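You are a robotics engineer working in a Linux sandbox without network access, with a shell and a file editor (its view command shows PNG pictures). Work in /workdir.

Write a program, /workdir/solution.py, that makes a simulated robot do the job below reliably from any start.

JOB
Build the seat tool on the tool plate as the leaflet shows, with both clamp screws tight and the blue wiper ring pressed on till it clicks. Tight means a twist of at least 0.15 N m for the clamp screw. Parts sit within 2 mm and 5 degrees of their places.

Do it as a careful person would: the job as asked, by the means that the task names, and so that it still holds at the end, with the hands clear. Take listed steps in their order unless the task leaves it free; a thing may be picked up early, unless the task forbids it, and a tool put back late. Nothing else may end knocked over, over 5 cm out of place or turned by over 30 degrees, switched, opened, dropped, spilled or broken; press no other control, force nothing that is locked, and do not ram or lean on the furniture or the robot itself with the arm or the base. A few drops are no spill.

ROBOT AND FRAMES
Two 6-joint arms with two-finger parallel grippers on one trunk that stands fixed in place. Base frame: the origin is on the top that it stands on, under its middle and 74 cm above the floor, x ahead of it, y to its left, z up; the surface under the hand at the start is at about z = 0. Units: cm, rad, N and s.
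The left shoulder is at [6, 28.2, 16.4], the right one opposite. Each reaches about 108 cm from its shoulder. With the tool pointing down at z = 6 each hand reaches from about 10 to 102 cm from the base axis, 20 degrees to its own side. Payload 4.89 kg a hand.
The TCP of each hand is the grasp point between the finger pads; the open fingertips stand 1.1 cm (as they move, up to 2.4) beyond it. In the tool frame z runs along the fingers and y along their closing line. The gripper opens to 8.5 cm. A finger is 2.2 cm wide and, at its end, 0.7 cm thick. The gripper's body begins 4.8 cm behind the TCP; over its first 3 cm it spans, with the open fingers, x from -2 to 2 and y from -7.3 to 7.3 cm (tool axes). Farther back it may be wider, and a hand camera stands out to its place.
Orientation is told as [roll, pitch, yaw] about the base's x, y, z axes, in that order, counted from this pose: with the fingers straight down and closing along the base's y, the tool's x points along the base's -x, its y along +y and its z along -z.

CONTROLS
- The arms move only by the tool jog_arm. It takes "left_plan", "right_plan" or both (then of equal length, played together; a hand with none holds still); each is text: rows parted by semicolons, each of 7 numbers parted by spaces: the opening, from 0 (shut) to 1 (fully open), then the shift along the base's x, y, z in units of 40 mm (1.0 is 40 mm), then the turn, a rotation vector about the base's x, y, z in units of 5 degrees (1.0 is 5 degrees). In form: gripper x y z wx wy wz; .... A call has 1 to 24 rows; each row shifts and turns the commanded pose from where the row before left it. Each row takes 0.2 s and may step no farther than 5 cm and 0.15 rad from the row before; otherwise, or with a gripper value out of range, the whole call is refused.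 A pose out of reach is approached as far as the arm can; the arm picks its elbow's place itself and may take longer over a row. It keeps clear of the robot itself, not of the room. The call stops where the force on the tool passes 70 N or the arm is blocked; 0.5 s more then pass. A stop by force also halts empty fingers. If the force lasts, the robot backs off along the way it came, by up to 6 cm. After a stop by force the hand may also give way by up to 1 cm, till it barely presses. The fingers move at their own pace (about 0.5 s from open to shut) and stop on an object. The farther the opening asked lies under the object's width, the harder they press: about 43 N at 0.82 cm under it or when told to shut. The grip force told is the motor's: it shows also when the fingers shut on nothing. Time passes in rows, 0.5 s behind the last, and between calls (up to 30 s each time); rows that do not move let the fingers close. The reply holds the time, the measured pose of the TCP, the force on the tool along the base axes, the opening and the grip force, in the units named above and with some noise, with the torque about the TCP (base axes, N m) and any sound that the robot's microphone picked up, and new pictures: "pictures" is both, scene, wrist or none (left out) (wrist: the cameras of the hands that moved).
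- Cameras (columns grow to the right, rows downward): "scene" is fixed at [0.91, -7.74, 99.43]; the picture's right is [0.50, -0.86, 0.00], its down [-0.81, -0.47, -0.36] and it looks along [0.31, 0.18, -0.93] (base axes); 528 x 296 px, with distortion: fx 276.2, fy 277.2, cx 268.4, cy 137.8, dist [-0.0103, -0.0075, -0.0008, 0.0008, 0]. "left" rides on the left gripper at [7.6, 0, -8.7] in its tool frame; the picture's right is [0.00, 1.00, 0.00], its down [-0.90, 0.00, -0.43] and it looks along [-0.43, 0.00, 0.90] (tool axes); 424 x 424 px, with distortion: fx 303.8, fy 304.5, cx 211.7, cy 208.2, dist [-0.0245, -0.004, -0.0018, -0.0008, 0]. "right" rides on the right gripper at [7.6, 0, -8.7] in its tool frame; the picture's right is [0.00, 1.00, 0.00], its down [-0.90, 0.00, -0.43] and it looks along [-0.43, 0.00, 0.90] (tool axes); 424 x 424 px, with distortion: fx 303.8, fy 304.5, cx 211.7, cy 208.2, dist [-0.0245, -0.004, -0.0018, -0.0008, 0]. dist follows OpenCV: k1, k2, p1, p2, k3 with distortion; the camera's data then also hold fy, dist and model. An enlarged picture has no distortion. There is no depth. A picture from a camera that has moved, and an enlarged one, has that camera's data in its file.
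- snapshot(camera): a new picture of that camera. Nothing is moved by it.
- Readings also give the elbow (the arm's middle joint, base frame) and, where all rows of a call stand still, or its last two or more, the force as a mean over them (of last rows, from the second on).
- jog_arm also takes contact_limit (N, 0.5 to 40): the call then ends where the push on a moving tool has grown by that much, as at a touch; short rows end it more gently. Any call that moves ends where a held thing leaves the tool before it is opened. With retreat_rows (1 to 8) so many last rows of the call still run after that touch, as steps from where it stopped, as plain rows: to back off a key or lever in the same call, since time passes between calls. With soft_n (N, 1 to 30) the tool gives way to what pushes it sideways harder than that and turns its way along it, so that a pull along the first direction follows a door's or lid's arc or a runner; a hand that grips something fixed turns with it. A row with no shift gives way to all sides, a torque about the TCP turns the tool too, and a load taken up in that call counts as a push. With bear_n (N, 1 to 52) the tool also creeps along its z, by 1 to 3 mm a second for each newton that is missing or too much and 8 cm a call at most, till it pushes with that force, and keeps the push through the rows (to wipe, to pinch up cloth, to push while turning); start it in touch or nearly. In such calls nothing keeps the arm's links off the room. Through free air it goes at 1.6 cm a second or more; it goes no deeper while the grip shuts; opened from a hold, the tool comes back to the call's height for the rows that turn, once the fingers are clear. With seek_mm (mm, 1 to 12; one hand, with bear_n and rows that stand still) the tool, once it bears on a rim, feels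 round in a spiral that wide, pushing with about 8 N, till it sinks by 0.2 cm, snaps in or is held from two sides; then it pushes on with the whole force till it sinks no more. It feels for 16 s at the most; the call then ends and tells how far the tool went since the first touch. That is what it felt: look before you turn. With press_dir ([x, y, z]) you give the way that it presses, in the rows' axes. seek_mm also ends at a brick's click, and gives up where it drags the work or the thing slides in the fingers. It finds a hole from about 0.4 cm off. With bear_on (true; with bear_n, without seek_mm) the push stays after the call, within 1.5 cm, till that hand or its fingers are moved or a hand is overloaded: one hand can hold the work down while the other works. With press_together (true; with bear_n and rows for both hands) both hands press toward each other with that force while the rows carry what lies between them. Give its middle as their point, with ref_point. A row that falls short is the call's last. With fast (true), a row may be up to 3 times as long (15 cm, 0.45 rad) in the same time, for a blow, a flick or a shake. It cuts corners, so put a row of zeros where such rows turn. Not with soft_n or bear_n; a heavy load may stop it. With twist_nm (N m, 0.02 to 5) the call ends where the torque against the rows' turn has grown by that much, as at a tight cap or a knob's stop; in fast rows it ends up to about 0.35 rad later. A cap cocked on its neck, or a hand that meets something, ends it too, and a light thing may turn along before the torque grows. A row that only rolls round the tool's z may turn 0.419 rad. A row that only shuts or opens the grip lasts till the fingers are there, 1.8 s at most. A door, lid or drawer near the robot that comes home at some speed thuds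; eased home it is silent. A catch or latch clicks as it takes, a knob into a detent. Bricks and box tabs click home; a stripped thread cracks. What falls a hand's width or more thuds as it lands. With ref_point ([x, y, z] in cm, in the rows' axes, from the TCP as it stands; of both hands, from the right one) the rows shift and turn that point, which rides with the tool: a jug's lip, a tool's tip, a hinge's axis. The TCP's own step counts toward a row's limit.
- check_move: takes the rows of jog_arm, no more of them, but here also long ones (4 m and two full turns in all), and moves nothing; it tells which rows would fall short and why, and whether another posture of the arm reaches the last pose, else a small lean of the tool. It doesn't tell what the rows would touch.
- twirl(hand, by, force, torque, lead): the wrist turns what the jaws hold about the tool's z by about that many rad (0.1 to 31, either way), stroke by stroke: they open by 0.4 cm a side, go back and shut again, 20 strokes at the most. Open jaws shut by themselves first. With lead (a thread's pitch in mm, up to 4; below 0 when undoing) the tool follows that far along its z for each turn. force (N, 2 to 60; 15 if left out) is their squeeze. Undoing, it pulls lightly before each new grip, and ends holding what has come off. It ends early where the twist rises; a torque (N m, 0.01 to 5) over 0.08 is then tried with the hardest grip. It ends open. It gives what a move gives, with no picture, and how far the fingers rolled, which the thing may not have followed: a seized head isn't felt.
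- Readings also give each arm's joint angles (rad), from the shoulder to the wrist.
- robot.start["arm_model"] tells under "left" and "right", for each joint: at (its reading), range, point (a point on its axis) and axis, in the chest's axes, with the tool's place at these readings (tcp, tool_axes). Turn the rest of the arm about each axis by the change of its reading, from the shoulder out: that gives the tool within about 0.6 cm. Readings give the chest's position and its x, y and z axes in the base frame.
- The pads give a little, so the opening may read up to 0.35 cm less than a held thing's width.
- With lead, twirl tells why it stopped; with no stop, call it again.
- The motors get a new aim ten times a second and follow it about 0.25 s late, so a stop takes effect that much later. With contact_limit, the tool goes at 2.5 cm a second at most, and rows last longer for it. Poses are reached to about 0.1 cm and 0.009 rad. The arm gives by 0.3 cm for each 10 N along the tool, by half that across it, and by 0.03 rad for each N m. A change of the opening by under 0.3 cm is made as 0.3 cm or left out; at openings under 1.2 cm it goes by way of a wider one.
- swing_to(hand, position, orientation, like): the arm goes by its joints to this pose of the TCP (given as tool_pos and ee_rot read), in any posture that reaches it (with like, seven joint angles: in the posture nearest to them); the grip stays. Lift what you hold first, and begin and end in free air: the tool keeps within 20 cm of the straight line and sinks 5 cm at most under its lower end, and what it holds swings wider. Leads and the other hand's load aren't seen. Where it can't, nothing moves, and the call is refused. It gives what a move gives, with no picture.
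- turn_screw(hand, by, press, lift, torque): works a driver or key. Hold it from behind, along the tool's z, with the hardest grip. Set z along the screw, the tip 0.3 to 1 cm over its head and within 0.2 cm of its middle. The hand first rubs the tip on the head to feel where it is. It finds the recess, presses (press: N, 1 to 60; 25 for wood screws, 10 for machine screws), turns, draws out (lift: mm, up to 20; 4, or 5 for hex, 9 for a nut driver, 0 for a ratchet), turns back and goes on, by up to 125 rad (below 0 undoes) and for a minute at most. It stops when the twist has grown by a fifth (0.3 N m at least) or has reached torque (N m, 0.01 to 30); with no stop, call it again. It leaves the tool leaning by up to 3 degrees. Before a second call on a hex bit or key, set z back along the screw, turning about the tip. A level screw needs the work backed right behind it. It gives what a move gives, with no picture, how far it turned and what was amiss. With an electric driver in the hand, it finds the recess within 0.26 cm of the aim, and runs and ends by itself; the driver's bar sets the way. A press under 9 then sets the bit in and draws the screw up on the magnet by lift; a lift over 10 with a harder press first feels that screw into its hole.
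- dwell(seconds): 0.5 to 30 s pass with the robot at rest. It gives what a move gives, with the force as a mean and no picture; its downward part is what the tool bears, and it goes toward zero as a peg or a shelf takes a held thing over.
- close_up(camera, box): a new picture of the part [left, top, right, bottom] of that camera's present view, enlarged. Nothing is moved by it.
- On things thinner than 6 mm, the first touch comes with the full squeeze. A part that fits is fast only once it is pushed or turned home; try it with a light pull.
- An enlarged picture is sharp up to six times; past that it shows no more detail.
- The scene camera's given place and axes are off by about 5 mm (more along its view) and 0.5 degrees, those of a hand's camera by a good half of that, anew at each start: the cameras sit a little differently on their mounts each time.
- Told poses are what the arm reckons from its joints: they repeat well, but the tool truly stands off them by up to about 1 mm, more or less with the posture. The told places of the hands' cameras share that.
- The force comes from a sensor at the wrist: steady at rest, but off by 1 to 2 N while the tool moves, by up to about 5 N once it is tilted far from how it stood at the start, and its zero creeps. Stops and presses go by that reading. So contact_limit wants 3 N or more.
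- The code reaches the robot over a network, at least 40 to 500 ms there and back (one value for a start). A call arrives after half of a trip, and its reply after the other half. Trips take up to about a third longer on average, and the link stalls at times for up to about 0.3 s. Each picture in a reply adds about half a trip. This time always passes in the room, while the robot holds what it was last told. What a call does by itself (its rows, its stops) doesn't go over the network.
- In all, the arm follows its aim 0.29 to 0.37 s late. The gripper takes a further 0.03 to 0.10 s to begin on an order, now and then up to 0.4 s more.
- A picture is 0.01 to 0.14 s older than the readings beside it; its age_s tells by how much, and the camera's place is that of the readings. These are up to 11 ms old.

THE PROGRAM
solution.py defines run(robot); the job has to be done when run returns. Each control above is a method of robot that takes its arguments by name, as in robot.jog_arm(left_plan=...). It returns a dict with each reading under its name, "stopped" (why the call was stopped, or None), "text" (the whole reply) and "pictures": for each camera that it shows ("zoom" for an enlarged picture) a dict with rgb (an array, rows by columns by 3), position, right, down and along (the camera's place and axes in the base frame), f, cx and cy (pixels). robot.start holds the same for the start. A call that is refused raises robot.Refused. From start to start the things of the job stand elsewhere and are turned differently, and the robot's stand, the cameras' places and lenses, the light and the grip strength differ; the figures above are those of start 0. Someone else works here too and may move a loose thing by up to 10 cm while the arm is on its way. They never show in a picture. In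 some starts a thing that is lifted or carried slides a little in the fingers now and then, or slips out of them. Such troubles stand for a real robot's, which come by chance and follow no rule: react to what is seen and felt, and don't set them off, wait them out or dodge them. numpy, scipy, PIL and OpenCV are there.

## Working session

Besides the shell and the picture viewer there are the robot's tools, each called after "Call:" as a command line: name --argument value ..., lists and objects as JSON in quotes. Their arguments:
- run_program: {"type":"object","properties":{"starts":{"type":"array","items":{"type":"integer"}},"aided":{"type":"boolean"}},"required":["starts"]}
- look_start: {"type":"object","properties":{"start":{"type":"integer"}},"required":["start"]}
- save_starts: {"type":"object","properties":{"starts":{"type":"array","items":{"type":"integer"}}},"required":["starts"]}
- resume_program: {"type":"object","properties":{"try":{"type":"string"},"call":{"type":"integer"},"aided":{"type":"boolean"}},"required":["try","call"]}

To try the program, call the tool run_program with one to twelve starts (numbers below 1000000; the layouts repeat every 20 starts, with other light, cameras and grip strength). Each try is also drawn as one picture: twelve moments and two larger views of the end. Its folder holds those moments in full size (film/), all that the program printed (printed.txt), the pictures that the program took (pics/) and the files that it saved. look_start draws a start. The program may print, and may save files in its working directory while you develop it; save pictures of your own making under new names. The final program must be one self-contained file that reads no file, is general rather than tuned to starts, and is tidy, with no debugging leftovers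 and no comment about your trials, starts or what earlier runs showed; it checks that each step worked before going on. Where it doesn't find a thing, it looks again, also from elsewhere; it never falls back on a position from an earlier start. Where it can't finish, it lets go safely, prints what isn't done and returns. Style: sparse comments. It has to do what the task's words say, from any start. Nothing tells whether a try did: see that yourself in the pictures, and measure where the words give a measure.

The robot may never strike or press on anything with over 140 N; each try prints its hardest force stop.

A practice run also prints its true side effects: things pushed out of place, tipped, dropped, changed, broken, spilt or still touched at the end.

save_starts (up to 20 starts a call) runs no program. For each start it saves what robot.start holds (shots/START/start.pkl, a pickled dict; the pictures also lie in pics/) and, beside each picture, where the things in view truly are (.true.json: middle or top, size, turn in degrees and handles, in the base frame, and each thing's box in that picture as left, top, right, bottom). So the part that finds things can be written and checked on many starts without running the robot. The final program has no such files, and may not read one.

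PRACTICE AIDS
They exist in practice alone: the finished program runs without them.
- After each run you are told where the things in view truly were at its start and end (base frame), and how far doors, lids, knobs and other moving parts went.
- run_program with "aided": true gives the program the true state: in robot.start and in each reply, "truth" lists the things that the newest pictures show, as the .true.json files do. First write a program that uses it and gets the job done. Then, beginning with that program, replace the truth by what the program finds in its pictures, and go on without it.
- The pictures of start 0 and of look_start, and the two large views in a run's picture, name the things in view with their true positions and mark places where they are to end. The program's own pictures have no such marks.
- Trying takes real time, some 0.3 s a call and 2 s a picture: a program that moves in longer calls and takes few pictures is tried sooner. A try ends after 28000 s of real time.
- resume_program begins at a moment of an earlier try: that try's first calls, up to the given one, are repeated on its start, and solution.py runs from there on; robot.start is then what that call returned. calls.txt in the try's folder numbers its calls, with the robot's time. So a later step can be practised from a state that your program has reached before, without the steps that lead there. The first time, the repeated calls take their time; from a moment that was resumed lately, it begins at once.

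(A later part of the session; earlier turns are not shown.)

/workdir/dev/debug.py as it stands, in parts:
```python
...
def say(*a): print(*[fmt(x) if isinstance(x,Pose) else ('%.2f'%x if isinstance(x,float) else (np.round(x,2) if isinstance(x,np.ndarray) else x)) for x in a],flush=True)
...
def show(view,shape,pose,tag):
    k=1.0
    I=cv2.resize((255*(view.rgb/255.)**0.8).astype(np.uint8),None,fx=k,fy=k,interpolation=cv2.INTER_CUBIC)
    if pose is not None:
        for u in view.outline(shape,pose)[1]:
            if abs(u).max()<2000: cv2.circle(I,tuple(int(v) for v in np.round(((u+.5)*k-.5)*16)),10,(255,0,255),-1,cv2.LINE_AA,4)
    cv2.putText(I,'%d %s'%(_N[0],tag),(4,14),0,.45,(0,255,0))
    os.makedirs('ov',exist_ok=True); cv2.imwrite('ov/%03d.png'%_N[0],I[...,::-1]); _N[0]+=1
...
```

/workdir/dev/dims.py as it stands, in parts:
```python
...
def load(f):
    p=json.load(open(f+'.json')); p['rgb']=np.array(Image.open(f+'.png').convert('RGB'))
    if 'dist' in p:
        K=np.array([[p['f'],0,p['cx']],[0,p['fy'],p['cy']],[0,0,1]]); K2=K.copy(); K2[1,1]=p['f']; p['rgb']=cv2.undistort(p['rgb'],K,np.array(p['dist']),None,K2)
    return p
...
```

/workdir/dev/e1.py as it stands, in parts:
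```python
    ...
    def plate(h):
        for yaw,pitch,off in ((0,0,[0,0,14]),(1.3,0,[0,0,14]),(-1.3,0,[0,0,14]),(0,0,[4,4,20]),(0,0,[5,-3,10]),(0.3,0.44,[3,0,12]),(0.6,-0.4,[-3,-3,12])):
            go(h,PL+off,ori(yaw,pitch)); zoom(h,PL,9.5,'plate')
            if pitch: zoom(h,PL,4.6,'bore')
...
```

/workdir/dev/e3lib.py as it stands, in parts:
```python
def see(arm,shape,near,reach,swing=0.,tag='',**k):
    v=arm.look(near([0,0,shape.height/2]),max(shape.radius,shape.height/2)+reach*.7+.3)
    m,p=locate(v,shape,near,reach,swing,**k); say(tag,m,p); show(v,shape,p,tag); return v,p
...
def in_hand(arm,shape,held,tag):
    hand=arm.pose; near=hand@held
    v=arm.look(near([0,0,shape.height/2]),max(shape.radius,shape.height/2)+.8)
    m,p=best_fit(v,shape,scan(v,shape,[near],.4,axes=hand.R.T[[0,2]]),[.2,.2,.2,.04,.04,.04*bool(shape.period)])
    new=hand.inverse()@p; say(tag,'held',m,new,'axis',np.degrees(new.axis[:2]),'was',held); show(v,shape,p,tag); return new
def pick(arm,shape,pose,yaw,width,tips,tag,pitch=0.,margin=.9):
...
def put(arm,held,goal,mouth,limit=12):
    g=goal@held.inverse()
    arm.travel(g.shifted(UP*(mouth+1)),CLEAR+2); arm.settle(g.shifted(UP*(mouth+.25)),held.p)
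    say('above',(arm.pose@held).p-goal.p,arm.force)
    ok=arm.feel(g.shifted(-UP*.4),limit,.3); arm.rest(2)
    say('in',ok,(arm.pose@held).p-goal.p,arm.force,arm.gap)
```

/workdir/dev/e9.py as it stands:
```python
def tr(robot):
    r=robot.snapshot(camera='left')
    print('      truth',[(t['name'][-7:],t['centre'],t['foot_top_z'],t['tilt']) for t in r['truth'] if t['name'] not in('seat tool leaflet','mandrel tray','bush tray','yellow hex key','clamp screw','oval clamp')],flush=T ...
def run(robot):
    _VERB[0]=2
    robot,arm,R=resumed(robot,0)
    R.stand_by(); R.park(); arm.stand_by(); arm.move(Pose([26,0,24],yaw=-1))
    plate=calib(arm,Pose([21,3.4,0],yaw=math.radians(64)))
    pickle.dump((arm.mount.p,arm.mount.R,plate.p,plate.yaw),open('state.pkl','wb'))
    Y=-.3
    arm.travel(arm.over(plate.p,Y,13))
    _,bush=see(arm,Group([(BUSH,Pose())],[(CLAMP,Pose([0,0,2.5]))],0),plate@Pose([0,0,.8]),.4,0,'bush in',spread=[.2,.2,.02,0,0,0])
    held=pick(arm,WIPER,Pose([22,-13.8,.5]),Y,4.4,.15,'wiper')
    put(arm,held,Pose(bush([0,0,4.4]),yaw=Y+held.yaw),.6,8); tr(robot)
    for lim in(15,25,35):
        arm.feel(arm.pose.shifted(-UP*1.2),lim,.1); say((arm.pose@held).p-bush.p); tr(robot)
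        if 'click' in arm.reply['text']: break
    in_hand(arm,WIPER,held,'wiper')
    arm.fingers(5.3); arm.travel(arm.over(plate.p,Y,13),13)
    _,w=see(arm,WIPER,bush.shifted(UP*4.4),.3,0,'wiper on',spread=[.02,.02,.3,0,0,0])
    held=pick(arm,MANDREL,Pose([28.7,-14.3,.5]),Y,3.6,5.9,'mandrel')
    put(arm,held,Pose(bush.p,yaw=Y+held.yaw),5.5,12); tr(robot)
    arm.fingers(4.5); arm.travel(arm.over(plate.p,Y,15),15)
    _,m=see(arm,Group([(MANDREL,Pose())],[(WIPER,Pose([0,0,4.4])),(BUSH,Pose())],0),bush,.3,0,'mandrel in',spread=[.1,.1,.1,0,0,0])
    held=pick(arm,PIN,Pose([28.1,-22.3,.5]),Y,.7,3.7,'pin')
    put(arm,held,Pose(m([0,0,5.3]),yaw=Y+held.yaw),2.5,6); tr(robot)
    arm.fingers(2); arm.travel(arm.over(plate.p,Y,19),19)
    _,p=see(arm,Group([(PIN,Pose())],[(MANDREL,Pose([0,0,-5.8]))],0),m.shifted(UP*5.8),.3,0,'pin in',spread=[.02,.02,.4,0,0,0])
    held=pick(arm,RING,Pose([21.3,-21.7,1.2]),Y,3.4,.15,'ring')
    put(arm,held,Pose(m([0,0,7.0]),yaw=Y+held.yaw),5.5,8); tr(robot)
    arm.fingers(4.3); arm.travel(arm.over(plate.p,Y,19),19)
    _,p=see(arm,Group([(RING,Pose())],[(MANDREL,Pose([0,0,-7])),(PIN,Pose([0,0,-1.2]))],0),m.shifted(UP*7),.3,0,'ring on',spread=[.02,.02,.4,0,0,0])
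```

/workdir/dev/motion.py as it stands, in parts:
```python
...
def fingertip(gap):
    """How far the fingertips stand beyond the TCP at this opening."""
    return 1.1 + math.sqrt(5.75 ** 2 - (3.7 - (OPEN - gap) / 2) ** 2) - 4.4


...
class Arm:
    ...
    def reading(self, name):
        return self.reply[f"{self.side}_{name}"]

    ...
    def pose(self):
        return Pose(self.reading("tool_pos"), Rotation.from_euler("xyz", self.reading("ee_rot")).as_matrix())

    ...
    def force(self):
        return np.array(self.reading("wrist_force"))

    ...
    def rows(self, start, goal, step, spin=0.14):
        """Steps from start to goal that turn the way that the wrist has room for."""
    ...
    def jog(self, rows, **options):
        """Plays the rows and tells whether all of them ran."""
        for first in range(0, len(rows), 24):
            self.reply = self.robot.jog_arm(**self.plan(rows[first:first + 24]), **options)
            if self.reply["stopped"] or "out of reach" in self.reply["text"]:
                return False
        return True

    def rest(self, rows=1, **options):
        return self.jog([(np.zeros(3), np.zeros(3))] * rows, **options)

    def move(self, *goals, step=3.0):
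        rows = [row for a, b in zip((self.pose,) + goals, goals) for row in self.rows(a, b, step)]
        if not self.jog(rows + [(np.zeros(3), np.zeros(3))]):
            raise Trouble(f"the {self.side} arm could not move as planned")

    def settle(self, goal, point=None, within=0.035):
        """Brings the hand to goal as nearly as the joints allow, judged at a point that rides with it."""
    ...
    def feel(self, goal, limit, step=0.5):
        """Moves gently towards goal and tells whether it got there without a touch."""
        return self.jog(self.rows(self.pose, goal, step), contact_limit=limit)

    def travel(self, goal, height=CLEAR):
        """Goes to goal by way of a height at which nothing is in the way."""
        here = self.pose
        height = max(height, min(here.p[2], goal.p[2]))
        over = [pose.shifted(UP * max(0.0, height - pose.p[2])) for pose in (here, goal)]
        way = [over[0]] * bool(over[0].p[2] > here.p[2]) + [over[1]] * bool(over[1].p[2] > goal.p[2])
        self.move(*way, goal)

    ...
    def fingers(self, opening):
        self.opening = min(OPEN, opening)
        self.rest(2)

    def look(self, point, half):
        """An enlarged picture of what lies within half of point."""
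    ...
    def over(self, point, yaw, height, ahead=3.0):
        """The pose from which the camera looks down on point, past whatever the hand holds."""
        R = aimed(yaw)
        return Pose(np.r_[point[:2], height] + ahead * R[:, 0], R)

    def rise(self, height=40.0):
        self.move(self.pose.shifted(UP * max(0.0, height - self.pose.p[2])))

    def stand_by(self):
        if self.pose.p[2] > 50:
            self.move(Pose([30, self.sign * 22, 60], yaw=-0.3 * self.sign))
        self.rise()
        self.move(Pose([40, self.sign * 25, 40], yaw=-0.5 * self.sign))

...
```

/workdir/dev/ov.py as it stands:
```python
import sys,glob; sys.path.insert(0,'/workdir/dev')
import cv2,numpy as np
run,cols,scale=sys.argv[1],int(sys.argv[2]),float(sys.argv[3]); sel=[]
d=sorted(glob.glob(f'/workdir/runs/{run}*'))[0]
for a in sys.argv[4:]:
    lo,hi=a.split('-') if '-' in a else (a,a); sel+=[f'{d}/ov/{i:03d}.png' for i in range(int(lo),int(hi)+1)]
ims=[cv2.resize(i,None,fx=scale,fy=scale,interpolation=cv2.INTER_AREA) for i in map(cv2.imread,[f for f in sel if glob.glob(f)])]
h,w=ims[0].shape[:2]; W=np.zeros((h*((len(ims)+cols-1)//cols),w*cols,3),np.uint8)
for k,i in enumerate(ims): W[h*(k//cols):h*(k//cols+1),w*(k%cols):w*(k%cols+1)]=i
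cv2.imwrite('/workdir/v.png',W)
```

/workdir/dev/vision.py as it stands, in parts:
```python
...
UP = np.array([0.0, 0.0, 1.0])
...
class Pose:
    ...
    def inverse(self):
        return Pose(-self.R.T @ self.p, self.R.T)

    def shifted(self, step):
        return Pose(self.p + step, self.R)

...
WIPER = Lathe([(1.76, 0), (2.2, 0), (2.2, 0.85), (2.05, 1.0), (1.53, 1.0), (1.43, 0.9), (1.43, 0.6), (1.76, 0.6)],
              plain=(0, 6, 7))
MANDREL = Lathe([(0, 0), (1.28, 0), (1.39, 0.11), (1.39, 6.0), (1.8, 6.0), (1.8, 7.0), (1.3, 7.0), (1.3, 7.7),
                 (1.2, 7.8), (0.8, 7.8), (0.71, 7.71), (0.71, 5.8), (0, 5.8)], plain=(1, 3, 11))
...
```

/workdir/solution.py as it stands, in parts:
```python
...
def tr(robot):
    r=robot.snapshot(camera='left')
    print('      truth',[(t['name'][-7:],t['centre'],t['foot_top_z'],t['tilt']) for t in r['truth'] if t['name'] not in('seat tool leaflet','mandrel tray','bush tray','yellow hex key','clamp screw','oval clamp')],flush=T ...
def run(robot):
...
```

```bash
cd /workdir; cut -c1-330 runs/015_start0/printed.txt | head -48
```

```text
   #1 t382 dwell {'seconds': 0.5} [19.25, 4.34, 11.05] F [-0.1, 0.7, -0.6] M [-0.1, 0.0, -0.01] gap 8.53 0.0 None
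cal 0.68 [20.86 3.07 -0.39 yaw 63.8 tilt 0.2]
cal 0.71 [21.33 3.44 -0.37 yaw 63.8 tilt 0.2]
cal 0.75 [21.21 3.16 -0.40 yaw 63.9 tilt 0.1]
cal 0.76 [21.11 3.25 -0.52 yaw 63.9 tilt 0.2]
mount [-0.03 -0.24 -0.49] [-3.22  1.63 -3.64] [21.00 3.38 -0.02 yaw 64.1 tilt 0.0] 0.02
bush in 0.88 [21.01 3.41 0.77 yaw 64.1 tilt 0.0]
wiper 0.93 [21.92 -13.75 0.46 yaw 0.0 tilt 0.0]
wiper 0.87 [21.89 -13.72 0.43 yaw 0.0 tilt 0.0]
   #25 t426 jog_arm {'contact_limit': 8} [21.89, -13.7, 2.76] F [0.4, 0.3, 0.4] M [-0.04, 0.05, 0.0] gap 5.32 0.0 None
at [ 0.07 -0.03 -0.05] [0.2 0.  0.4]
gripped 4.28 42.00 [0.5 0.2 0.1]
   #32 t434 jog_arm {'contact_limit': 15} [21.98, -13.75, 5.08] F [0.7, 0.4, -0.4] M [-0.06, 0.11, -0.01] gap 2.0 42.5 stopped in row 5 (left hand): the held thing left the tool; the commanded pose is now the measured one
lifted 2.00 [ 0.7  0.4 -0.4]
wiper held 0.14 [0.35 0.00 -2.42 yaw 16.9 tilt 0.3] axis [-0.2  -0.22] was [-0.09 -0.00 -2.34 yaw 16.9 tilt 0.2]
above [ 0.02 -0.09  0.9 ] [0.2 0.5 0.1]
   #41 t446 jog_arm {'contact_limit': 8} [20.7, 3.45, 8.21] F [0.7, 0.1, 0.5] M [-0.01, 0.1, 0.0] gap 2.0 42.9 stopped in row 3 (left hand): the force on the tool changed by as much as was asked; the commanded pose now lies on the row's line, as far along as the tool got
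in False [ 0.03 -0.07  0.61] [0.4 0.1 0.4] 2.00
      truth [('l plate', [21.0, 3.4, 1.4], [0.0, 2.8], 0), ('de bush', [21.0, 3.4, 3.3], [0.8, 5.8], 0), ('mandrel', [28.7, -14.3, 4.4], [0.5, 8.3], 0), ('lot pin', [28.1, -22.3, 3.6], [0.5, 6.7], 0), ('ng ring', [21.3, -21.7, 1.6], [1.2, 2.0], 0), ('er ring', [20.6, 3.5, 7.1], [6.6, 7.6], 0)]
   #44 t449 jog_arm {'contact_limit': 15} [20.71, 3.43, 8.21] F [1.2, -0.4, 0.9] M [-0.02, 0.1, -0.01] gap 2.0 42.9 stopped in row 8 (left hand): the force on the tool changed by as much as was asked; the commanded pose now lies on the row's line, as far along as the tool got
[ 0.04 -0.09  5.01]
      truth [('l plate', [21.0, 3.4, 1.4], [0.0, 2.8], 0), ('de bush', [21.0, 3.4, 3.3], [0.8, 5.8], 0), ('mandrel', [28.7, -14.3, 4.4], [0.5, 8.3], 0), ('lot pin', [28.1, -22.3, 3.6], [0.5, 6.7], 0), ('ng ring', [21.3, -21.7, 1.6], [1.2, 2.0], 0), ('er ring', [20.7, 3.5, 7.1], [6.5, 7.6], 0)]
   #46 t452 jog_arm {'contact_limit': 25} [20.72, 3.41, 8.21] F [1.2, -0.5, 1.4] M [-0.04, 0.09, 0.0] gap 2.0 42.7 stopped in row 12 (left hand): the force on the tool changed by as much as was asked; the commanded pose now lies on the row's line, as far along as the tool got
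[ 0.04 -0.1   5.01]
      truth [('l plate', [21.0, 3.4, 1.4], [0.0, 2.8], 0), ('de bush', [21.0, 3.4, 3.3], [0.8, 5.8], 0), ('mandrel', [28.7, -14.3, 4.4], [0.5, 8.3], 0), ('lot pin', [28.1, -22.3, 3.6], [0.5, 6.7], 0), ('ng ring', [21.3, -21.7, 1.6], [1.2, 2.0], 0), ('er ring', [20.7, 3.4, 7.1], [6.6, 7.6], 0)]
   #48 t456 jog_arm {'contact_limit': 35} [20.72, 3.42, 8.19] F [-2.7, 4.7, 33.3] M [0.15, 0.38, -0.03] gap 2.0 42.7 None
[ 0.04 -0.09  4.99]
      truth [('l plate', [21.0, 3.4, 1.4], [0.0, 2.8], 0), ('de bush', [21.1, 3.4, 3.3], [0.8, 5.8], 0), ('mandrel', [28.7, -14.3, 4.4], [0.5, 8.3], 0), ('lot pin', [28.1, -22.3, 3.6], [0.5, 6.7], 0), ('ng ring', [21.3, -21.7, 1.6], [1.2, 2.0], 0), ('er ring', [20.7, 3.4, 7.0], [6.5, 7.6], 0)]
wiper held 0.15 [0.27 0.00 -2.76 yaw 16.9 tilt 1.7] axis [-0.97 -1.45] was [0.35 0.00 -2.42 yaw 16.9 tilt 0.3]
wiper on 0.32 [20.94 3.44 5.11 yaw 64.1 tilt 0.0]
mandrel 0.80 [28.68 -14.25 0.46 yaw 0.0 tilt 0.0]
mandrel 0.70 [28.65 -14.26 0.45 yaw 0.0 tilt 0.0]
   #60 t470 jog_arm {'contact_limit': 8} [28.66, -14.27, 8.68] F [0.3, 0.8, 0.2] M [-0.12, 0.03, -0.01] gap 4.52 0.1 None
at [0.02 0.01 0.01] [ 0.6  0.6 -0.2]
gripped 3.51 42.90 [0.3 0.5 0.3]
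   #63 t474 jog_arm {'contact_limit': 15} [28.63, -14.18, 11.18] F [1.0, 0.4, -4.1] M [-0.06, 0.15, -0.02] gap 3.51 42.9 None
lifted 3.51 [ 1.   0.4 -4.1]
mandrel held 0.69 [0.03 0.02 -8.29 yaw 17.0 tilt 0.2] axis [-0.2   0.02] was [-0.02 -0.00 -8.24 yaw 17.0 tilt 0.1]
above [ 0.03 -0.02  5.91] [-0.2 -1.1 17.3]
   #72 t485 jog_arm {'contact_limit': 12} [20.99, 3.45, 14.63] F [1.0, 0.7, -3.7] M [-0.1, 0.15, -0.01] gap 3.44 43.4 stopped in row 4 (left hand): the force on the tool changed by as much as was asked; the commanded pose now lies on the row's line, as far along as the tool got
in False [-0.06  0.21  5.7 ] [ 1.1  0.7 -4.1] 3.44
      truth [('l plate', [21.0, 3.4, 1.4], [0.0, 2.8], 0), ('de bush', [21.1, 3.4, 3.3], [0.8, 5.8], 0), ('mandrel', [21.1, 3.5, 11.0], [7.0, 15.0], 4), ('lot pin', [28.1, -22.3, 3.6], [0.5, 6.7], 0), ('ng ring', [21.3, -21.7, 1.6], [1.2, 2.0], 0), ('er ring', [20.4, 3.4, 5.9], [4.6, 7.3], 22)]
mandrel in 0.17 [20.71 3.56 0.69 yaw 64.1 tilt 0.0]
pin 0.83 [28.03 -22.24 0.50 yaw -0.0 tilt 0.0]
pin 0.71 [28.02 -22.23 0.49 yaw 0.0 tilt 0.0]
   #84 t500 jog_arm {'contact_limit': 8} [28.01, -22.27, 6.67] F [0.9, 0.5, -0.4] M [-0.06, 0.13, 0.0] gap 1.6 0.0 None
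at [-0.02 -0.04  0.01] [0.4 0.5 0.2]
gripped 0.69 42.60 [0.6 0.8 0.3]
```

```bash
cd /workdir; python dev/ov.py 015 5 0.8 1-6 8-9 11 13
```

```text
(no output)
```

View /workdir/v.png

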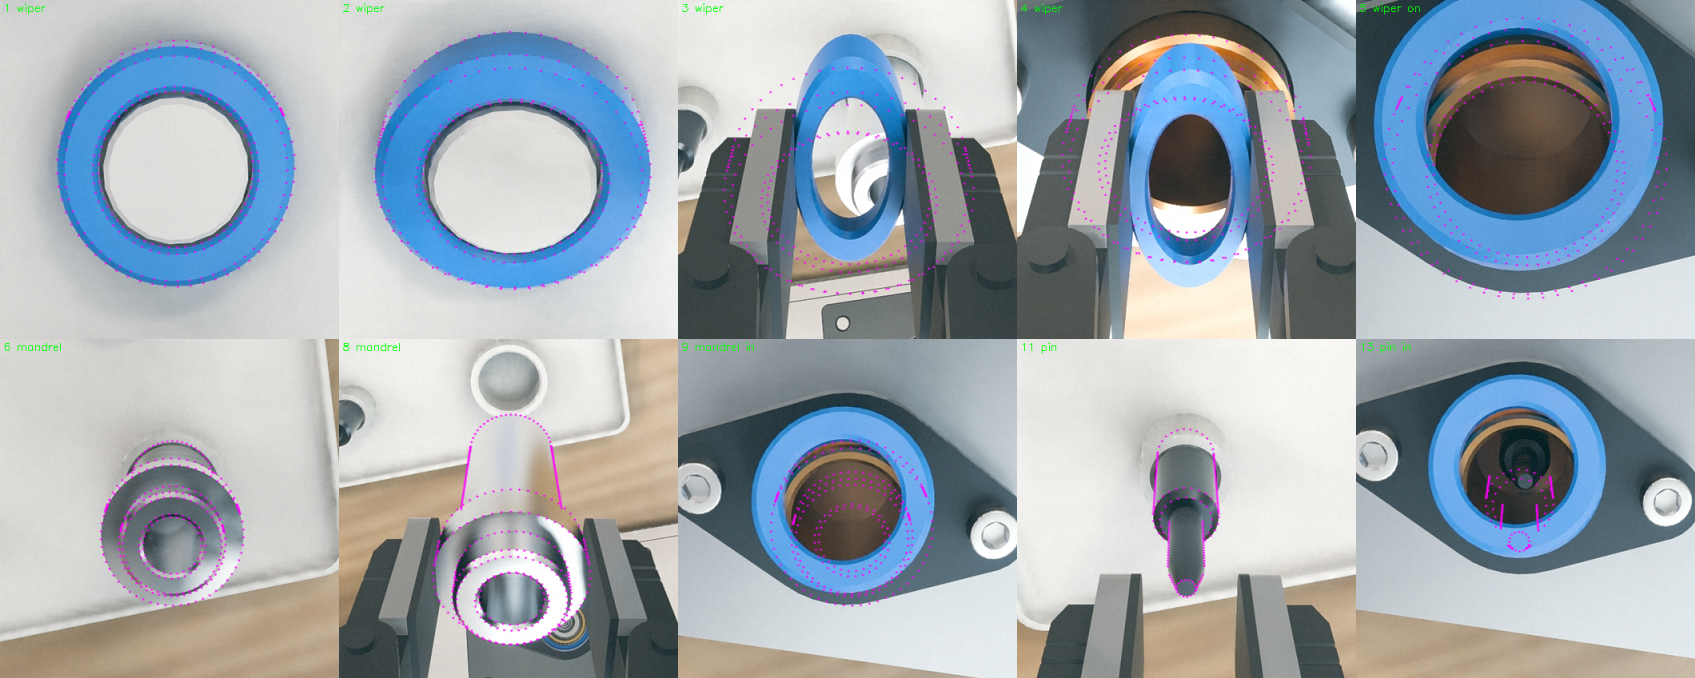

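```bash
cd /workdir
python - <<'EOF'
s=open('/workdir/dev/e9.py').read()
i=s.index('    R.stand_by()'); j=s.index("    held=pick(arm,MANDREL")
s=s[:i]+'''    mp,mR,pp,py=pickle.load(open('/workdir/runs/015_start0/state.pkl','rb')); arm.mount=Pose(mp,mR); plate=Pose(pp,yaw=py)
    Y=-.3; bush=Pose([21.01,3.41,.77],yaw=plate.yaw); w=Pose([21.89,-13.72,.45])
    g=Pose(w([0,0,.2])+UP*fingertip(4.4),yaw=Y); arm.settle(g)
    arm.fingers(4.2); say('grip',arm.gap,arm.reading('grasp_force'),arm.force); held=arm.pose.inverse()@w
    in_hand(arm,WIPER,held,'w')
    arm.feel(arm.pose.shifted(UP*2.5),15); say('lifted',arm.gap,arm.reading('grasp_force'),arm.force); arm.rise(14)
    held=in_hand(arm,WIPER,held,'w')
    if held.p[2]<-4: return
    put(arm,held,Pose(bush([0,0,4.7]),yaw=Y+held.yaw),.3,5); tr(robot)
    in_hand(arm,WIPER,held,'wiper')
    arm.fingers(5.3); tr(robot); arm.travel(arm.over(plate.p,Y,11),11)
    _,w=see(arm,WIPER,bush.shifted(UP*4.8),.3,0,'wiper on',spread=[.05,.05,.3,.05,.05,0])
    arm.fingers(2.8); g=Pose(bush([0,0,5.4])+UP*fingertip(2.8),yaw=Y); arm.move(g.shifted(UP*1.2)); arm.settle(g.shifted(UP*1.0))
    for i in range(14):
        arm.move(arm.pose.shifted(-UP*.1) if i<0 else g.shifted(UP*(.8-.15*i))); say('press',arm.pose.p[2]-g.p[2],arm.force,arm.gap)
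        if 'click' in arm.reply['text'] or arm.force[2]>40: break
    tr(robot); arm.travel(arm.over(plate.p,Y,11),11); tr(robot)
    _,w=see(arm,WIPER,bush.shifted(UP*4.4),.3,0,'wiper on',spread=[.05,.05,.3,.05,.05,0])
    if 'x' and abs(w.p[2]-5.2)>.2: return
'''+s[j:]
open('/workdir/dev/e10.py','w').write(s)
EOF
cat dev/vision.py dev/motion.py dev/debug.py dev/e3lib.py dev/e10.py > solution.py; sed -n 262,272p runs/015_start0/calls.txt
```

```text
262 423.8 s jog_arm
263 423.8 s close_up
264 425.5 s jog_arm
265 426.6 s jog_arm
266 427.7 s jog_arm
267 428.8 s jog_arm
268 429.9 s jog_arm
269 431.0 s jog_arm
270 432.9 s jog_arm
271 434.3 s jog_arm
272 436.2 s jog_arm
```

Call:
resume_program --try "015_start0" --call 264 --aided true

```text
start 0: the program crashed; ended at 472 s after 44 calls; force stops 0; side effects: none; picture: runs/016_start0/film.png
truly, at the start (base frame, cm): tool plate middle [21.0, 3.4, 1.4], turned 64.0 degrees; bronze guide bush middle [28.1, 20.6, 3.0], turned -89.0 degrees; oval clamp middle [21.0, 28.5, 1.8], turned -89.0 degrees; seat mandrel middle [28.7, -14.3, 4.4], turned -95.0 degrees; brass setting ring middle [21.3, -21.7, 1.6], turned -95.0 degrees; blue wiper ring middle [22.0, -13.8, 1.0], turned -95.0 degrees; seat tool leaflet middle [49.6, -5.7, 13.3], turned -95.0 degrees; yellow hex key middle [28.4, 30.2, 6.2], turned -89.0 degrees
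truly, at the end (base frame, cm): tool plate middle [21.0, 3.4, 1.4], turned 64.0 degrees; bronze guide bush middle [21.1, 3.4, 3.3], turned -92.0 degrees; oval clamp middle [21.0, 3.4, 3.8], turned -118.0 degrees; seat mandrel middle [28.7, -14.3, 4.4], turned -95.0 degrees; pilot pin middle [28.1, -22.3, 3.6], turned -95.0 degrees; brass setting ring middle [21.3, -21.7, 1.6], turned -95.0 degrees; clamp screw middle [22.7, 6.9, 3.6], turned -45.0 degrees; clamp screw middle [19.3, -0.1, 3.6], turned -82.0 degrees; blue wiper ring middle [22.0, -13.7, 1.0], turned -93.0 degrees; mandrel tray middle [25.0, -18.0, 1.0], turned -95.0 degrees; bush tray middle [24.4, 25.8, 2.4], turned -89.0 degrees; seat tool leaflet middle [49.6, -5.7, 13.3], turned -95.0 degrees; yellow hex key middle [28.4, 30.2, 6.2], turned -89.0 degrees
1 -2.11 yaw 16.9 tilt 0.2] axis [ 0.14 -0.13] was [-0.02 -0.01 -2.42 yaw 16.9 tilt 0.2]
above [-0.04  0.01  0.5 ] [0.7 0.  0.1]
   #15 t444 jog_arm {'contact_limit': 5} [21.41, 3.37, 7.2] F [-0.3, 0.4, 0.6] M [-0.06, -0.04, -0.01] gap 4.24 0.2 None
in True [ 0.04  0.04 -0.37] [-0.5  0.5  0.4] 4.24
      truth [('l plate', [21.0, 3.4, 1.4], [0.0, 2.8], 0), ('de bush', [21.0, 3.4, 3.3], [0.8, 5.8], 0), ('mandrel', [28.7, -14.3, 4.4], [0.5, 8.3], 0), ('ng ring', [21.3, -21.7, 1.6], [1.2, 2.0], 0), ('er ring', [22.0, -13.7, 1.0], [0.5, 1.5], 0)]
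wiper held 0.50 [-0.39 -0.06 -2.54 yaw 16.9 tilt 1.1] axis [-0.38  0.99] was [-0.38 -0.01 -2.11 yaw 16.9 tilt 0.2]
      truth [('l plate', [21.0, 3.4, 1.4], [0.0, 2.8], 0), ('de bush', [21.0, 3.4, 3.3], [0.8, 5.8], 0), ('mandrel', [28.7, -14.3, 4.4], [0.5, 8.3], 0), ('ng ring', [21.3, -21.7, 1.6], [1.2, 2.0], 0), ('er ring', [22.0, -13.7, 1.0], [0.5, 1.5], 0)]
wiper on 0.41 [20.73 3.50 5.62 yaw 64.1 tilt 0.2]
press 0.90 [ 0.3  0.5 -0.3] 2.84
press 0.59 [ 0.2  0.  -0.3] 2.84
press 0.48 [ 0.4 -0.5 -0.3] 2.84
press 0.39 [0.4 0.4 0.2] 2.84
press 0.19 [ 0.8  0.2 -0.1] 2.84
press 0.06 [ 0.   0.5 -0.1] 2.84
press -0.16 [0.4 0.6 0. ] 2.84
press -0.16 [0.6 0.4 0.7] 2.84
press -0.41 [2.  1.  2.8] 2.84
press -0.42 [0.6 1.4 5.3] 2.84
press -0.43 [-2.8  1.6 11.9] 2.84
press -0.41 [-5.3  5.9 26.3] 2.65
press -0.43 [-6.   9.1 41.1] 2.76
      truth [('l plate', [21.0, 3.4, 1.4], [0.0, 2.8], 0), ('de bush', [21.1, 3.4, 3.3], [0.8, 5.8], 0), ('mandrel', [28.7, -14.3, 4.4], [0.5, 8.3], 0), ('ng ring', [21.3, -21.7, 1.6], [1.2, 2.0], 0), ('er ring', [22.0, -13.7, 1.0], [0.5, 1.5], 0)]
   #44 t472 jog_arm {} [23.24, 2.77, 9.51] F [0.1, 0.6, -0.2] M [-0.1, 0.01, -0.01] gap 2.8 0.1 stopped in row 3 (left hand): the held thing left the tool; the commanded pose is now the measured one
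Traceback (most recent call last):
  File "solution.py", line 653, in run
    tr(robot); arm.travel(arm.over(plate.p,Y,11),11); tr(robot)
               ~~~~~~~~~~^^^^^^^^^^^^^^^^^^^^^^^^^^^
  File "solution.py", line 503, in travel
    self.move(*way, goal)
    ~~~~~~~~~^^^^^^^^^^^^
  File "solution.py", line 482, in move
    raise Trouble(f"the {self.side} arm could not move as planned")
<run_path>.Trouble: the left arm could not move as planned
```

```bash
cd /workdir; cut -c1-330 runs/016_start0/printed.txt | head -42
```

```text
   #1 t427 dwell {'seconds': 0.5} [16.96, -16.94, 66.09] F [0.1, 0.4, -0.4] M [-0.05, 0.01, -0.01] gap 8.53 0.0 None
grip 4.28 2.40 [ 0.6 -0.4  0.1]
w held 0.84 [-0.01 0.02 -2.44 yaw 16.9 tilt 0.2] axis [-0.07 -0.18] was [-0.02 -0.01 -2.42 yaw 16.9 tilt 0.2]
   #6 t432 jog_arm {'contact_limit': 15} [21.92, -13.72, 5.4] F [0.2, 1.0, -0.4] M [-0.14, 0.03, -0.01] gap 4.24 0.0 None
lifted 4.24 0.00 [ 0.2  1.  -0.4]
w held 0.15 [-0.38 -0.01 -2.11 yaw 16.9 tilt 0.2] axis [ 0.14 -0.13] was [-0.02 -0.01 -2.42 yaw 16.9 tilt 0.2]
above [-0.04  0.01  0.5 ] [0.7 0.  0.1]
   #15 t444 jog_arm {'contact_limit': 5} [21.41, 3.37, 7.2] F [-0.3, 0.4, 0.6] M [-0.06, -0.04, -0.01] gap 4.24 0.2 None
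in True [ 0.04  0.04 -0.37] [-0.5  0.5  0.4] 4.24
      truth [('l plate', [21.0, 3.4, 1.4], [0.0, 2.8], 0), ('de bush', [21.0, 3.4, 3.3], [0.8, 5.8], 0), ('mandrel', [28.7, -14.3, 4.4], [0.5, 8.3], 0), ('ng ring', [21.3, -21.7, 1.6], [1.2, 2.0], 0), ('er ring', [22.0, -13.7, 1.0], [0.5, 1.5], 0)]
wiper held 0.50 [-0.39 -0.06 -2.54 yaw 16.9 tilt 1.1] axis [-0.38  0.99] was [-0.38 -0.01 -2.11 yaw 16.9 tilt 0.2]
      truth [('l plate', [21.0, 3.4, 1.4], [0.0, 2.8], 0), ('de bush', [21.0, 3.4, 3.3], [0.8, 5.8], 0), ('mandrel', [28.7, -14.3, 4.4], [0.5, 8.3], 0), ('ng ring', [21.3, -21.7, 1.6], [1.2, 2.0], 0), ('er ring', [22.0, -13.7, 1.0], [0.5, 1.5], 0)]
wiper on 0.41 [20.73 3.50 5.62 yaw 64.1 tilt 0.2]
press 0.90 [ 0.3  0.5 -0.3] 2.84
press 0.59 [ 0.2  0.  -0.3] 2.84
press 0.48 [ 0.4 -0.5 -0.3] 2.84
press 0.39 [0.4 0.4 0.2] 2.84
press 0.19 [ 0.8  0.2 -0.1] 2.84
press 0.06 [ 0.   0.5 -0.1] 2.84
press -0.16 [0.4 0.6 0. ] 2.84
press -0.16 [0.6 0.4 0.7] 2.84
press -0.41 [2.  1.  2.8] 2.84
press -0.42 [0.6 1.4 5.3] 2.84
press -0.43 [-2.8  1.6 11.9] 2.84
press -0.41 [-5.3  5.9 26.3] 2.65
press -0.43 [-6.   9.1 41.1] 2.76
      truth [('l plate', [21.0, 3.4, 1.4], [0.0, 2.8], 0), ('de bush', [21.1, 3.4, 3.3], [0.8, 5.8], 0), ('mandrel', [28.7, -14.3, 4.4], [0.5, 8.3], 0), ('ng ring', [21.3, -21.7, 1.6], [1.2, 2.0], 0), ('er ring', [22.0, -13.7, 1.0], [0.5, 1.5], 0)]
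   #44 t472 jog_arm {} [23.24, 2.77, 9.51] F [0.1, 0.6, -0.2] M [-0.1, 0.01, -0.01] gap 2.8 0.1 stopped in row 3 (left hand): the held thing left the tool; the commanded pose is now the measured one
Traceback (most recent call last):
  File "solution.py", line 653, in run
    tr(robot); arm.travel(arm.over(plate.p,Y,11),11); tr(robot)
               ~~~~~~~~~~^^^^^^^^^^^^^^^^^^^^^^^^^^^
  File "solution.py", line 503, in travel
    self.move(*way, goal)
    ~~~~~~~~~^^^^^^^^^^^^
  File "solution.py", line 482, in move
    raise Trouble(f"the {self.side} arm could not move as planned")
<run_path>.Trouble: the left arm could not move as planned
```

```bash
cd /workdir; python - <<'EOF'
s=open('/workdir/dev/e10.py').read()
s=s.replace("arm.fingers(4.2)","arm.fingers(4.0)").replace("if held.p[2]<-4: return","if arm.reading('grasp_force')<.5 and arm.gap<4.06: say('light?')")
s=s.replace("    tr(robot); arm.travel(arm.over(plate.p,Y,11),11); tr(robot)","    tr(robot); arm.jog(arm.rows(arm.pose,arm.pose.shifted(UP*2),1)); arm.rest(); arm.travel(arm.over(plate.p,Y,11),11); tr(robot)")
s=s.replace("if t['name'] not in('seat tool leaflet',","if t['name'] not in('tool plate','bronze guide bush','seat tool leaflet',")
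open('/workdir/dev/e10.py','w').write(s)
EOF
cat dev/vision.py dev/motion.py dev/debug.py dev/e3lib.py dev/e10.py > solution.py
```

```text
(no output)
```

Call:
resume_program --try "015_start0" --call 264 --aided true

```text
start 0: the program ran to its end; ended at 572 s after 118 calls; force stops 0; side effects: none; picture: runs/017_start0/film.png
truly, at the start (base frame, cm): tool plate middle [21.0, 3.4, 1.4], turned 64.0 degrees; bronze guide bush middle [28.1, 20.6, 3.0], turned -89.0 degrees; oval clamp middle [21.0, 28.5, 1.8], turned -89.0 degrees; seat mandrel middle [28.7, -14.3, 4.4], turned -95.0 degrees; brass setting ring middle [21.3, -21.7, 1.6], turned -95.0 degrees; blue wiper ring middle [22.0, -13.8, 1.0], turned -95.0 degrees; seat tool leaflet middle [49.6, -5.7, 13.3], turned -95.0 degrees; yellow hex key middle [28.4, 30.2, 6.2], turned -89.0 degrees
truly, at the end (base frame, cm): tool plate middle [21.0, 3.4, 1.4], turned 64.0 degrees; bronze guide bush middle [21.1, 3.4, 3.3], turned -92.0 degrees; oval clamp middle [21.0, 3.4, 3.8], turned -118.0 degrees; seat mandrel middle [21.0, 3.4, 4.5], turned -94.0 degrees; pilot pin middle [21.0, 3.4, 9.5], turned -95.0 degrees; brass setting ring middle [21.0, 3.4, 8.0], turned -94.0 degrees; clamp screw middle [22.7, 6.9, 3.6], turned -45.0 degrees; clamp screw middle [19.3, -0.1, 3.6], turned -82.0 degrees; blue wiper ring middle [22.0, -13.8, 1.0], turned -94.0 degrees; mandrel tray middle [25.0, -18.0, 1.0], turned -95.0 degrees; seat tool leaflet middle [49.6, -5.7, 13.3], turned -95.0 degrees; yellow hex key middle [28.4, 30.2, 6.2], turned -89.0 degrees; bush tray middle [24.4, 25.8, 2.4], turned -89.0 degrees
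07, 0.0] gap 3.49 41.8 None
in True [-0.04  0.   -0.2 ] [0.1 0.2 0. ] 3.49
      truth [('mandrel', [21.0, 3.3, 4.5], [0.6, 8.4], 1), ('lot pin', [28.1, -22.3, 3.6], [0.5, 6.7], 0), ('ng ring', [21.3, -21.7, 1.6], [1.2, 2.0], 0), ('er ring', [21.9, -13.8, 1.0], [0.5, 1.5], 0)]
mandrel in 0.83 [20.97 3.40 0.54 yaw 64.1 tilt 0.0]
pin 0.81 [28.05 -22.25 0.50 yaw 0.0 tilt 0.0]
pin 0.71 [28.01 -22.23 0.48 yaw 0.0 tilt 0.0]
   #78 t518 jog_arm {'contact_limit': 8} [28.02, -22.27, 6.55] F [0.3, 0.5, 0.0] M [-0.07, 0.04, 0.0] gap 1.6 0.1 None
at [-0.01 -0.02  0.02] [ 0.2 -0.1 -0.3]
gripped 0.69 42.40 [-0.3 -0.3 -0.5]
   #81 t522 jog_arm {'contact_limit': 15} [28.08, -22.2, 9.2] F [0.8, -0.2, -1.2] M [0.02, 0.11, -0.01] gap 0.69 42.2 None
lifted 0.69 [ 0.8 -0.2 -1.2]
pin held 0.44 [-0.00 0.04 -6.27 yaw 17.2 tilt 0.7] axis [ 0.31 -0.63] was [-0.09 -0.04 -6.18 yaw 17.2 tilt 0.4]
above [-0.02 -0.05  2.75] [ 0.9  0.  -0.6]
   #90 t534 jog_arm {'contact_limit': 6} [20.92, 3.44, 12.95] F [0.8, 0.3, 0.7] M [-0.02, 0.07, 0.0] gap 0.69 42.3 stopped in row 9 (left hand): the force on the tool changed by as much as was asked; the commanded pose now lies on the row's line, as far along as the tool got
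in False [-0.02 -0.02  0.84] [0.7 0.5 0.4] 0.69
      truth [('mandrel', [21.0, 3.4, 4.5], [0.6, 8.4], 0), ('lot pin', [21.0, 3.4, 9.5], [6.4, 12.6], 1), ('ng ring', [21.3, -21.7, 1.6], [1.2, 2.0], 0), ('er ring', [22.0, -13.8, 1.0], [0.5, 1.5], 0)]
pin in 0.68 [20.93 3.39 6.38 yaw 64.1 tilt 0.0]
ring 0.92 [21.29 -21.70 1.17 yaw 0.0 tilt 0.0]
ring 0.86 [21.25 -21.67 1.14 yaw 0.0 tilt 0.0]
   #102 t549 jog_arm {'contact_limit': 8} [21.26, -21.65, 3.61] F [0.3, 0.5, 0.4] M [-0.06, 0.04, 0.0] gap 4.33 0.1 None
at [ 0.01  0.02 -0.01] [0.3 0.5 0.4]
gripped 3.32 42.40 [1.1 0.5 0.7]
   #104 t552 jog_arm {'contact_limit': 15} [21.2, -21.67, 6.1] F [0.3, -0.3, -0.1] M [0.05, 0.03, -0.01] gap 3.32 42.3 None
lifted 3.32 [ 0.3 -0.3 -0.1]
ring held 0.77 [0.04 0.02 -2.54 yaw 17.3 tilt 0.7] axis [-0.71  0.05] was [0.04 0.01 -2.50 yaw 17.3 tilt 0.0]
above [0.   0.03 5.75] [0.7 0.  0. ]
   #113 t568 jog_arm {'contact_limit': 8} [21.01, 3.37, 9.92] F [0.6, 1.2, 3.0] M [-0.13, 0.12, 0.01] gap 3.28 42.0 None
in True [ 0.06 -0.   -0.16] [0.7 1.1 3.2] 3.28
      truth [('mandrel', [21.0, 3.4, 4.5], [0.6, 8.4], 0), ('lot pin', [21.0, 3.3, 9.5], [6.4, 12.6], 0), ('ng ring', [21.1, 3.4, 8.2], [7.8, 8.6], 1), ('er ring', [22.0, -13.8, 1.0], [0.5, 1.5], 0)]
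ring on 0.89 [20.99 3.41 7.51 yaw 64.1 tilt 0.0]
```

```bash
cd /workdir; cut -c1-250 runs/017_start0/printed.txt | head -44
```

```text
   #1 t427 dwell {'seconds': 0.5} [16.96, -16.94, 66.09] F [0.1, 0.4, -0.4] M [-0.05, 0.01, -0.01] gap 8.53 0.0 None
grip 4.28 9.90 [ 0.8 -0.3  0.6]
w held 0.86 [-0.03 0.02 -2.44 yaw 16.9 tilt 0.2] axis [ 0.   -0.18] was [-0.02 -0.01 -2.43 yaw 16.9 tilt 0.2]
   #6 t432 jog_arm {'contact_limit': 15} [21.92, -13.72, 5.41] F [0.4, 1.0, -0.3] M [-0.13, 0.06, -0.01] gap 4.05 0.0 stopped in row 5 (left hand): the held thing left the tool; the commanded pose is now the measured one
lifted 4.05 0.00 [ 0.4  1.  -0.3]
w held 0.16 [-0.06 -0.01 -2.73 yaw 16.9 tilt 0.3] axis [ 0.23 -0.11] was [-0.02 -0.01 -2.43 yaw 16.9 tilt 0.2]
light?
above [ 0.05 -0.02  0.56] [0.6 0.3 0. ]
   #15 t444 jog_arm {'contact_limit': 5} [20.99, 3.44, 7.79] F [0.1, 0.4, 0.3] M [-0.06, 0.02, 0.01] gap 4.05 0.1 None
in True [-0.06  0.03 -0.41] [0.2 0.2 0.2] 4.05
      truth [('mandrel', [28.7, -14.3, 4.4], [0.5, 8.3], 0), ('lot pin', [28.1, -22.3, 3.6], [0.5, 6.7], 0), ('ng ring', [21.3, -21.7, 1.6], [1.2, 2.0], 0), ('er ring', [21.9, -13.8, 1.0], [0.5, 1.5], 0)]
wiper held 0.51 [0.07 -0.01 -3.18 yaw 16.9 tilt 0.6] axis [-0.5  0.3] was [-0.06 -0.01 -2.73 yaw 16.9 tilt 0.3]
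      truth [('lot pin', [28.1, -22.3, 3.6], [0.5, 6.7], 0), ('ng ring', [21.3, -21.7, 1.6], [1.2, 2.0], 0), ('er ring', [21.9, -13.8, 1.0], [0.5, 1.5], 0)]
wiper on 0.41 [20.71 3.48 5.63 yaw 64.1 tilt 0.1]
press 0.84 [0.3 0.3 0.2] 2.84
press 0.65 [ 1.2  0.2 -0.4] 2.84
press 0.54 [ 1.3  0.4 -0.5] 2.84
press 0.35 [ 0.3  0.1 -0.2] 2.84
press 0.13 [ 0.5 -0.2  0.1] 2.84
press 0.06 [1.1 0.  0. ] 2.84
press -0.04 [ 0.4  0.7 -0.4] 2.84
press -0.26 [ 1.   0.3 -0.5] 2.84
press -0.38 [1.2 0.3 0.2] 2.84
press -0.41 [ 2.1 -0.8  4.5] 2.84
press -0.43 [-0.1  0.8 13. ] 2.88
press -0.41 [-2.6  3.7 24.2] 2.65
press -0.42 [-5.8  6.2 40.2] 2.67
      truth [('mandrel', [28.7, -14.3, 4.4], [0.5, 8.3], 0), ('lot pin', [28.1, -22.3, 3.6], [0.5, 6.7], 0), ('ng ring', [21.3, -21.7, 1.6], [1.2, 2.0], 0), ('er ring', [21.9, -13.8, 1.0], [0.5, 1.5], 0)]
   #44 t472 jog_arm {} [20.97, 3.49, 8.67] F [0.9, 0.7, -0.6] M [-0.1, 0.12, -0.01] gap 2.88 0.0 stopped in row 2 (left hand): the held thing left the tool; the commanded pose is now the measured one
      truth [('mandrel', [28.7, -14.3, 4.4], [0.5, 8.3], 0), ('lot pin', [28.1, -22.3, 3.6], [0.5, 6.7], 0), ('ng ring', [21.3, -21.7, 1.6], [1.2, 2.0], 0), ('er ring', [21.9, -13.8, 1.0], [0.5, 1.5], 0)]
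wiper on 0.41 [20.74 3.28 5.13 yaw 64.1 tilt 2.3]
mandrel 0.78 [28.69 -14.27 0.46 yaw 0.0 tilt 0.0]
mandrel 0.72 [28.67 -14.29 0.46 yaw 0.0 tilt 0.0]
   #55 t485 jog_arm {'contact_limit': 8} [28.67, -14.26, 8.64] F [1.0, 0.1, 0.2] M [-0.02, 0.14, 0.0] gap 4.48 0.1 None
at [-0.    0.03 -0.03] [1.  0.1 0.2]
gripped 3.51 42.10 [ 0.2 -0.1  0.1]
   #57 t488 jog_arm {'contact_limit': 15} [28.68, -14.31, 11.16] F [0.1, 0.8, -3.9] M [-0.13, 0.03, -0.02] gap 3.51 42.6 None
lifted 3.51 [ 0.1  0.8 -3.9]
mandrel held 0.69 [-0.01 0.03 -8.18 yaw 17.2 tilt 0.2] axis [-0.16  0.14] was [0.01 -0.00 -8.19 yaw 17.2 tilt 0.0]
above [ 0.04 -0.04  5.7 ] [ 1.   0.6 -3.9]
   #66 t503 jog_arm {'contact_limit': 12} [21.0, 3.34, 8.76] F [-0.1, 0.3, -0.4] M [0.0, 0.07, 0.0] gap 3.49 41.8 None
in True [-0.04  0.   -0.2 ] [0.1 0.2 0. ] 3.49
      truth [('mandrel', [21.0, 3.3, 4.5], [0.6, 8.4], 1), ('lot pin', [28.1, -22.3, 3.6], [0.5, 6.7], 0), ('ng ring', [21.3, -21.7, 1.6], [1.2, 2.0], 0), ('er ring', [21.9, -13.8, 1.0], [0.5, 1.5], 0)]
mandrel in 0.83 [20.97 3.40 0.54 yaw 64.1 tilt 0.0]
```

```bash
cd /workdir
python - <<'EOF'
s=open('/workdir/dev/e10.py').read()
i=s.index('    g=Pose(w([0,0,.2])')
s=s[:i]+'''    def wz(): 
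        r=robot.snapshot(camera='left'); return [(t['centre'],t['size'],t['tilt']) for t in r['truth'] if 'wiper' in t['name']]
    _VERB[0]=1
    for op,tips in((4.0,.1),(3.7,.1),(3.4,.1)):
        g=Pose(w([0,0,tips])+UP*fingertip(4.3),yaw=Y); arm.settle(g)
        arm.fingers(op); say('grip',op,arm.gap,arm.reading('grasp_force'),arm.force,wz())
        for k in range(1,8):
            arm.jog(arm.rows(arm.pose,g.shifted(UP*.25*k),1)); say('lift',arm.pose.p[2]-g.p[2],arm.gap,arm.reading('grasp_force'),arm.force,wz())
        show(arm.look(arm.pose([0,0,-2]),3),WIPER,None,'w')
        if wz()[0][0][2]>2: break
        arm.fingers(5.3)
'''
open('/workdir/dev/e11.py','w').write(s)
EOF
cat dev/vision.py dev/motion.py dev/debug.py dev/e3lib.py dev/e11.py > solution.py
```

```text
(no output)
```

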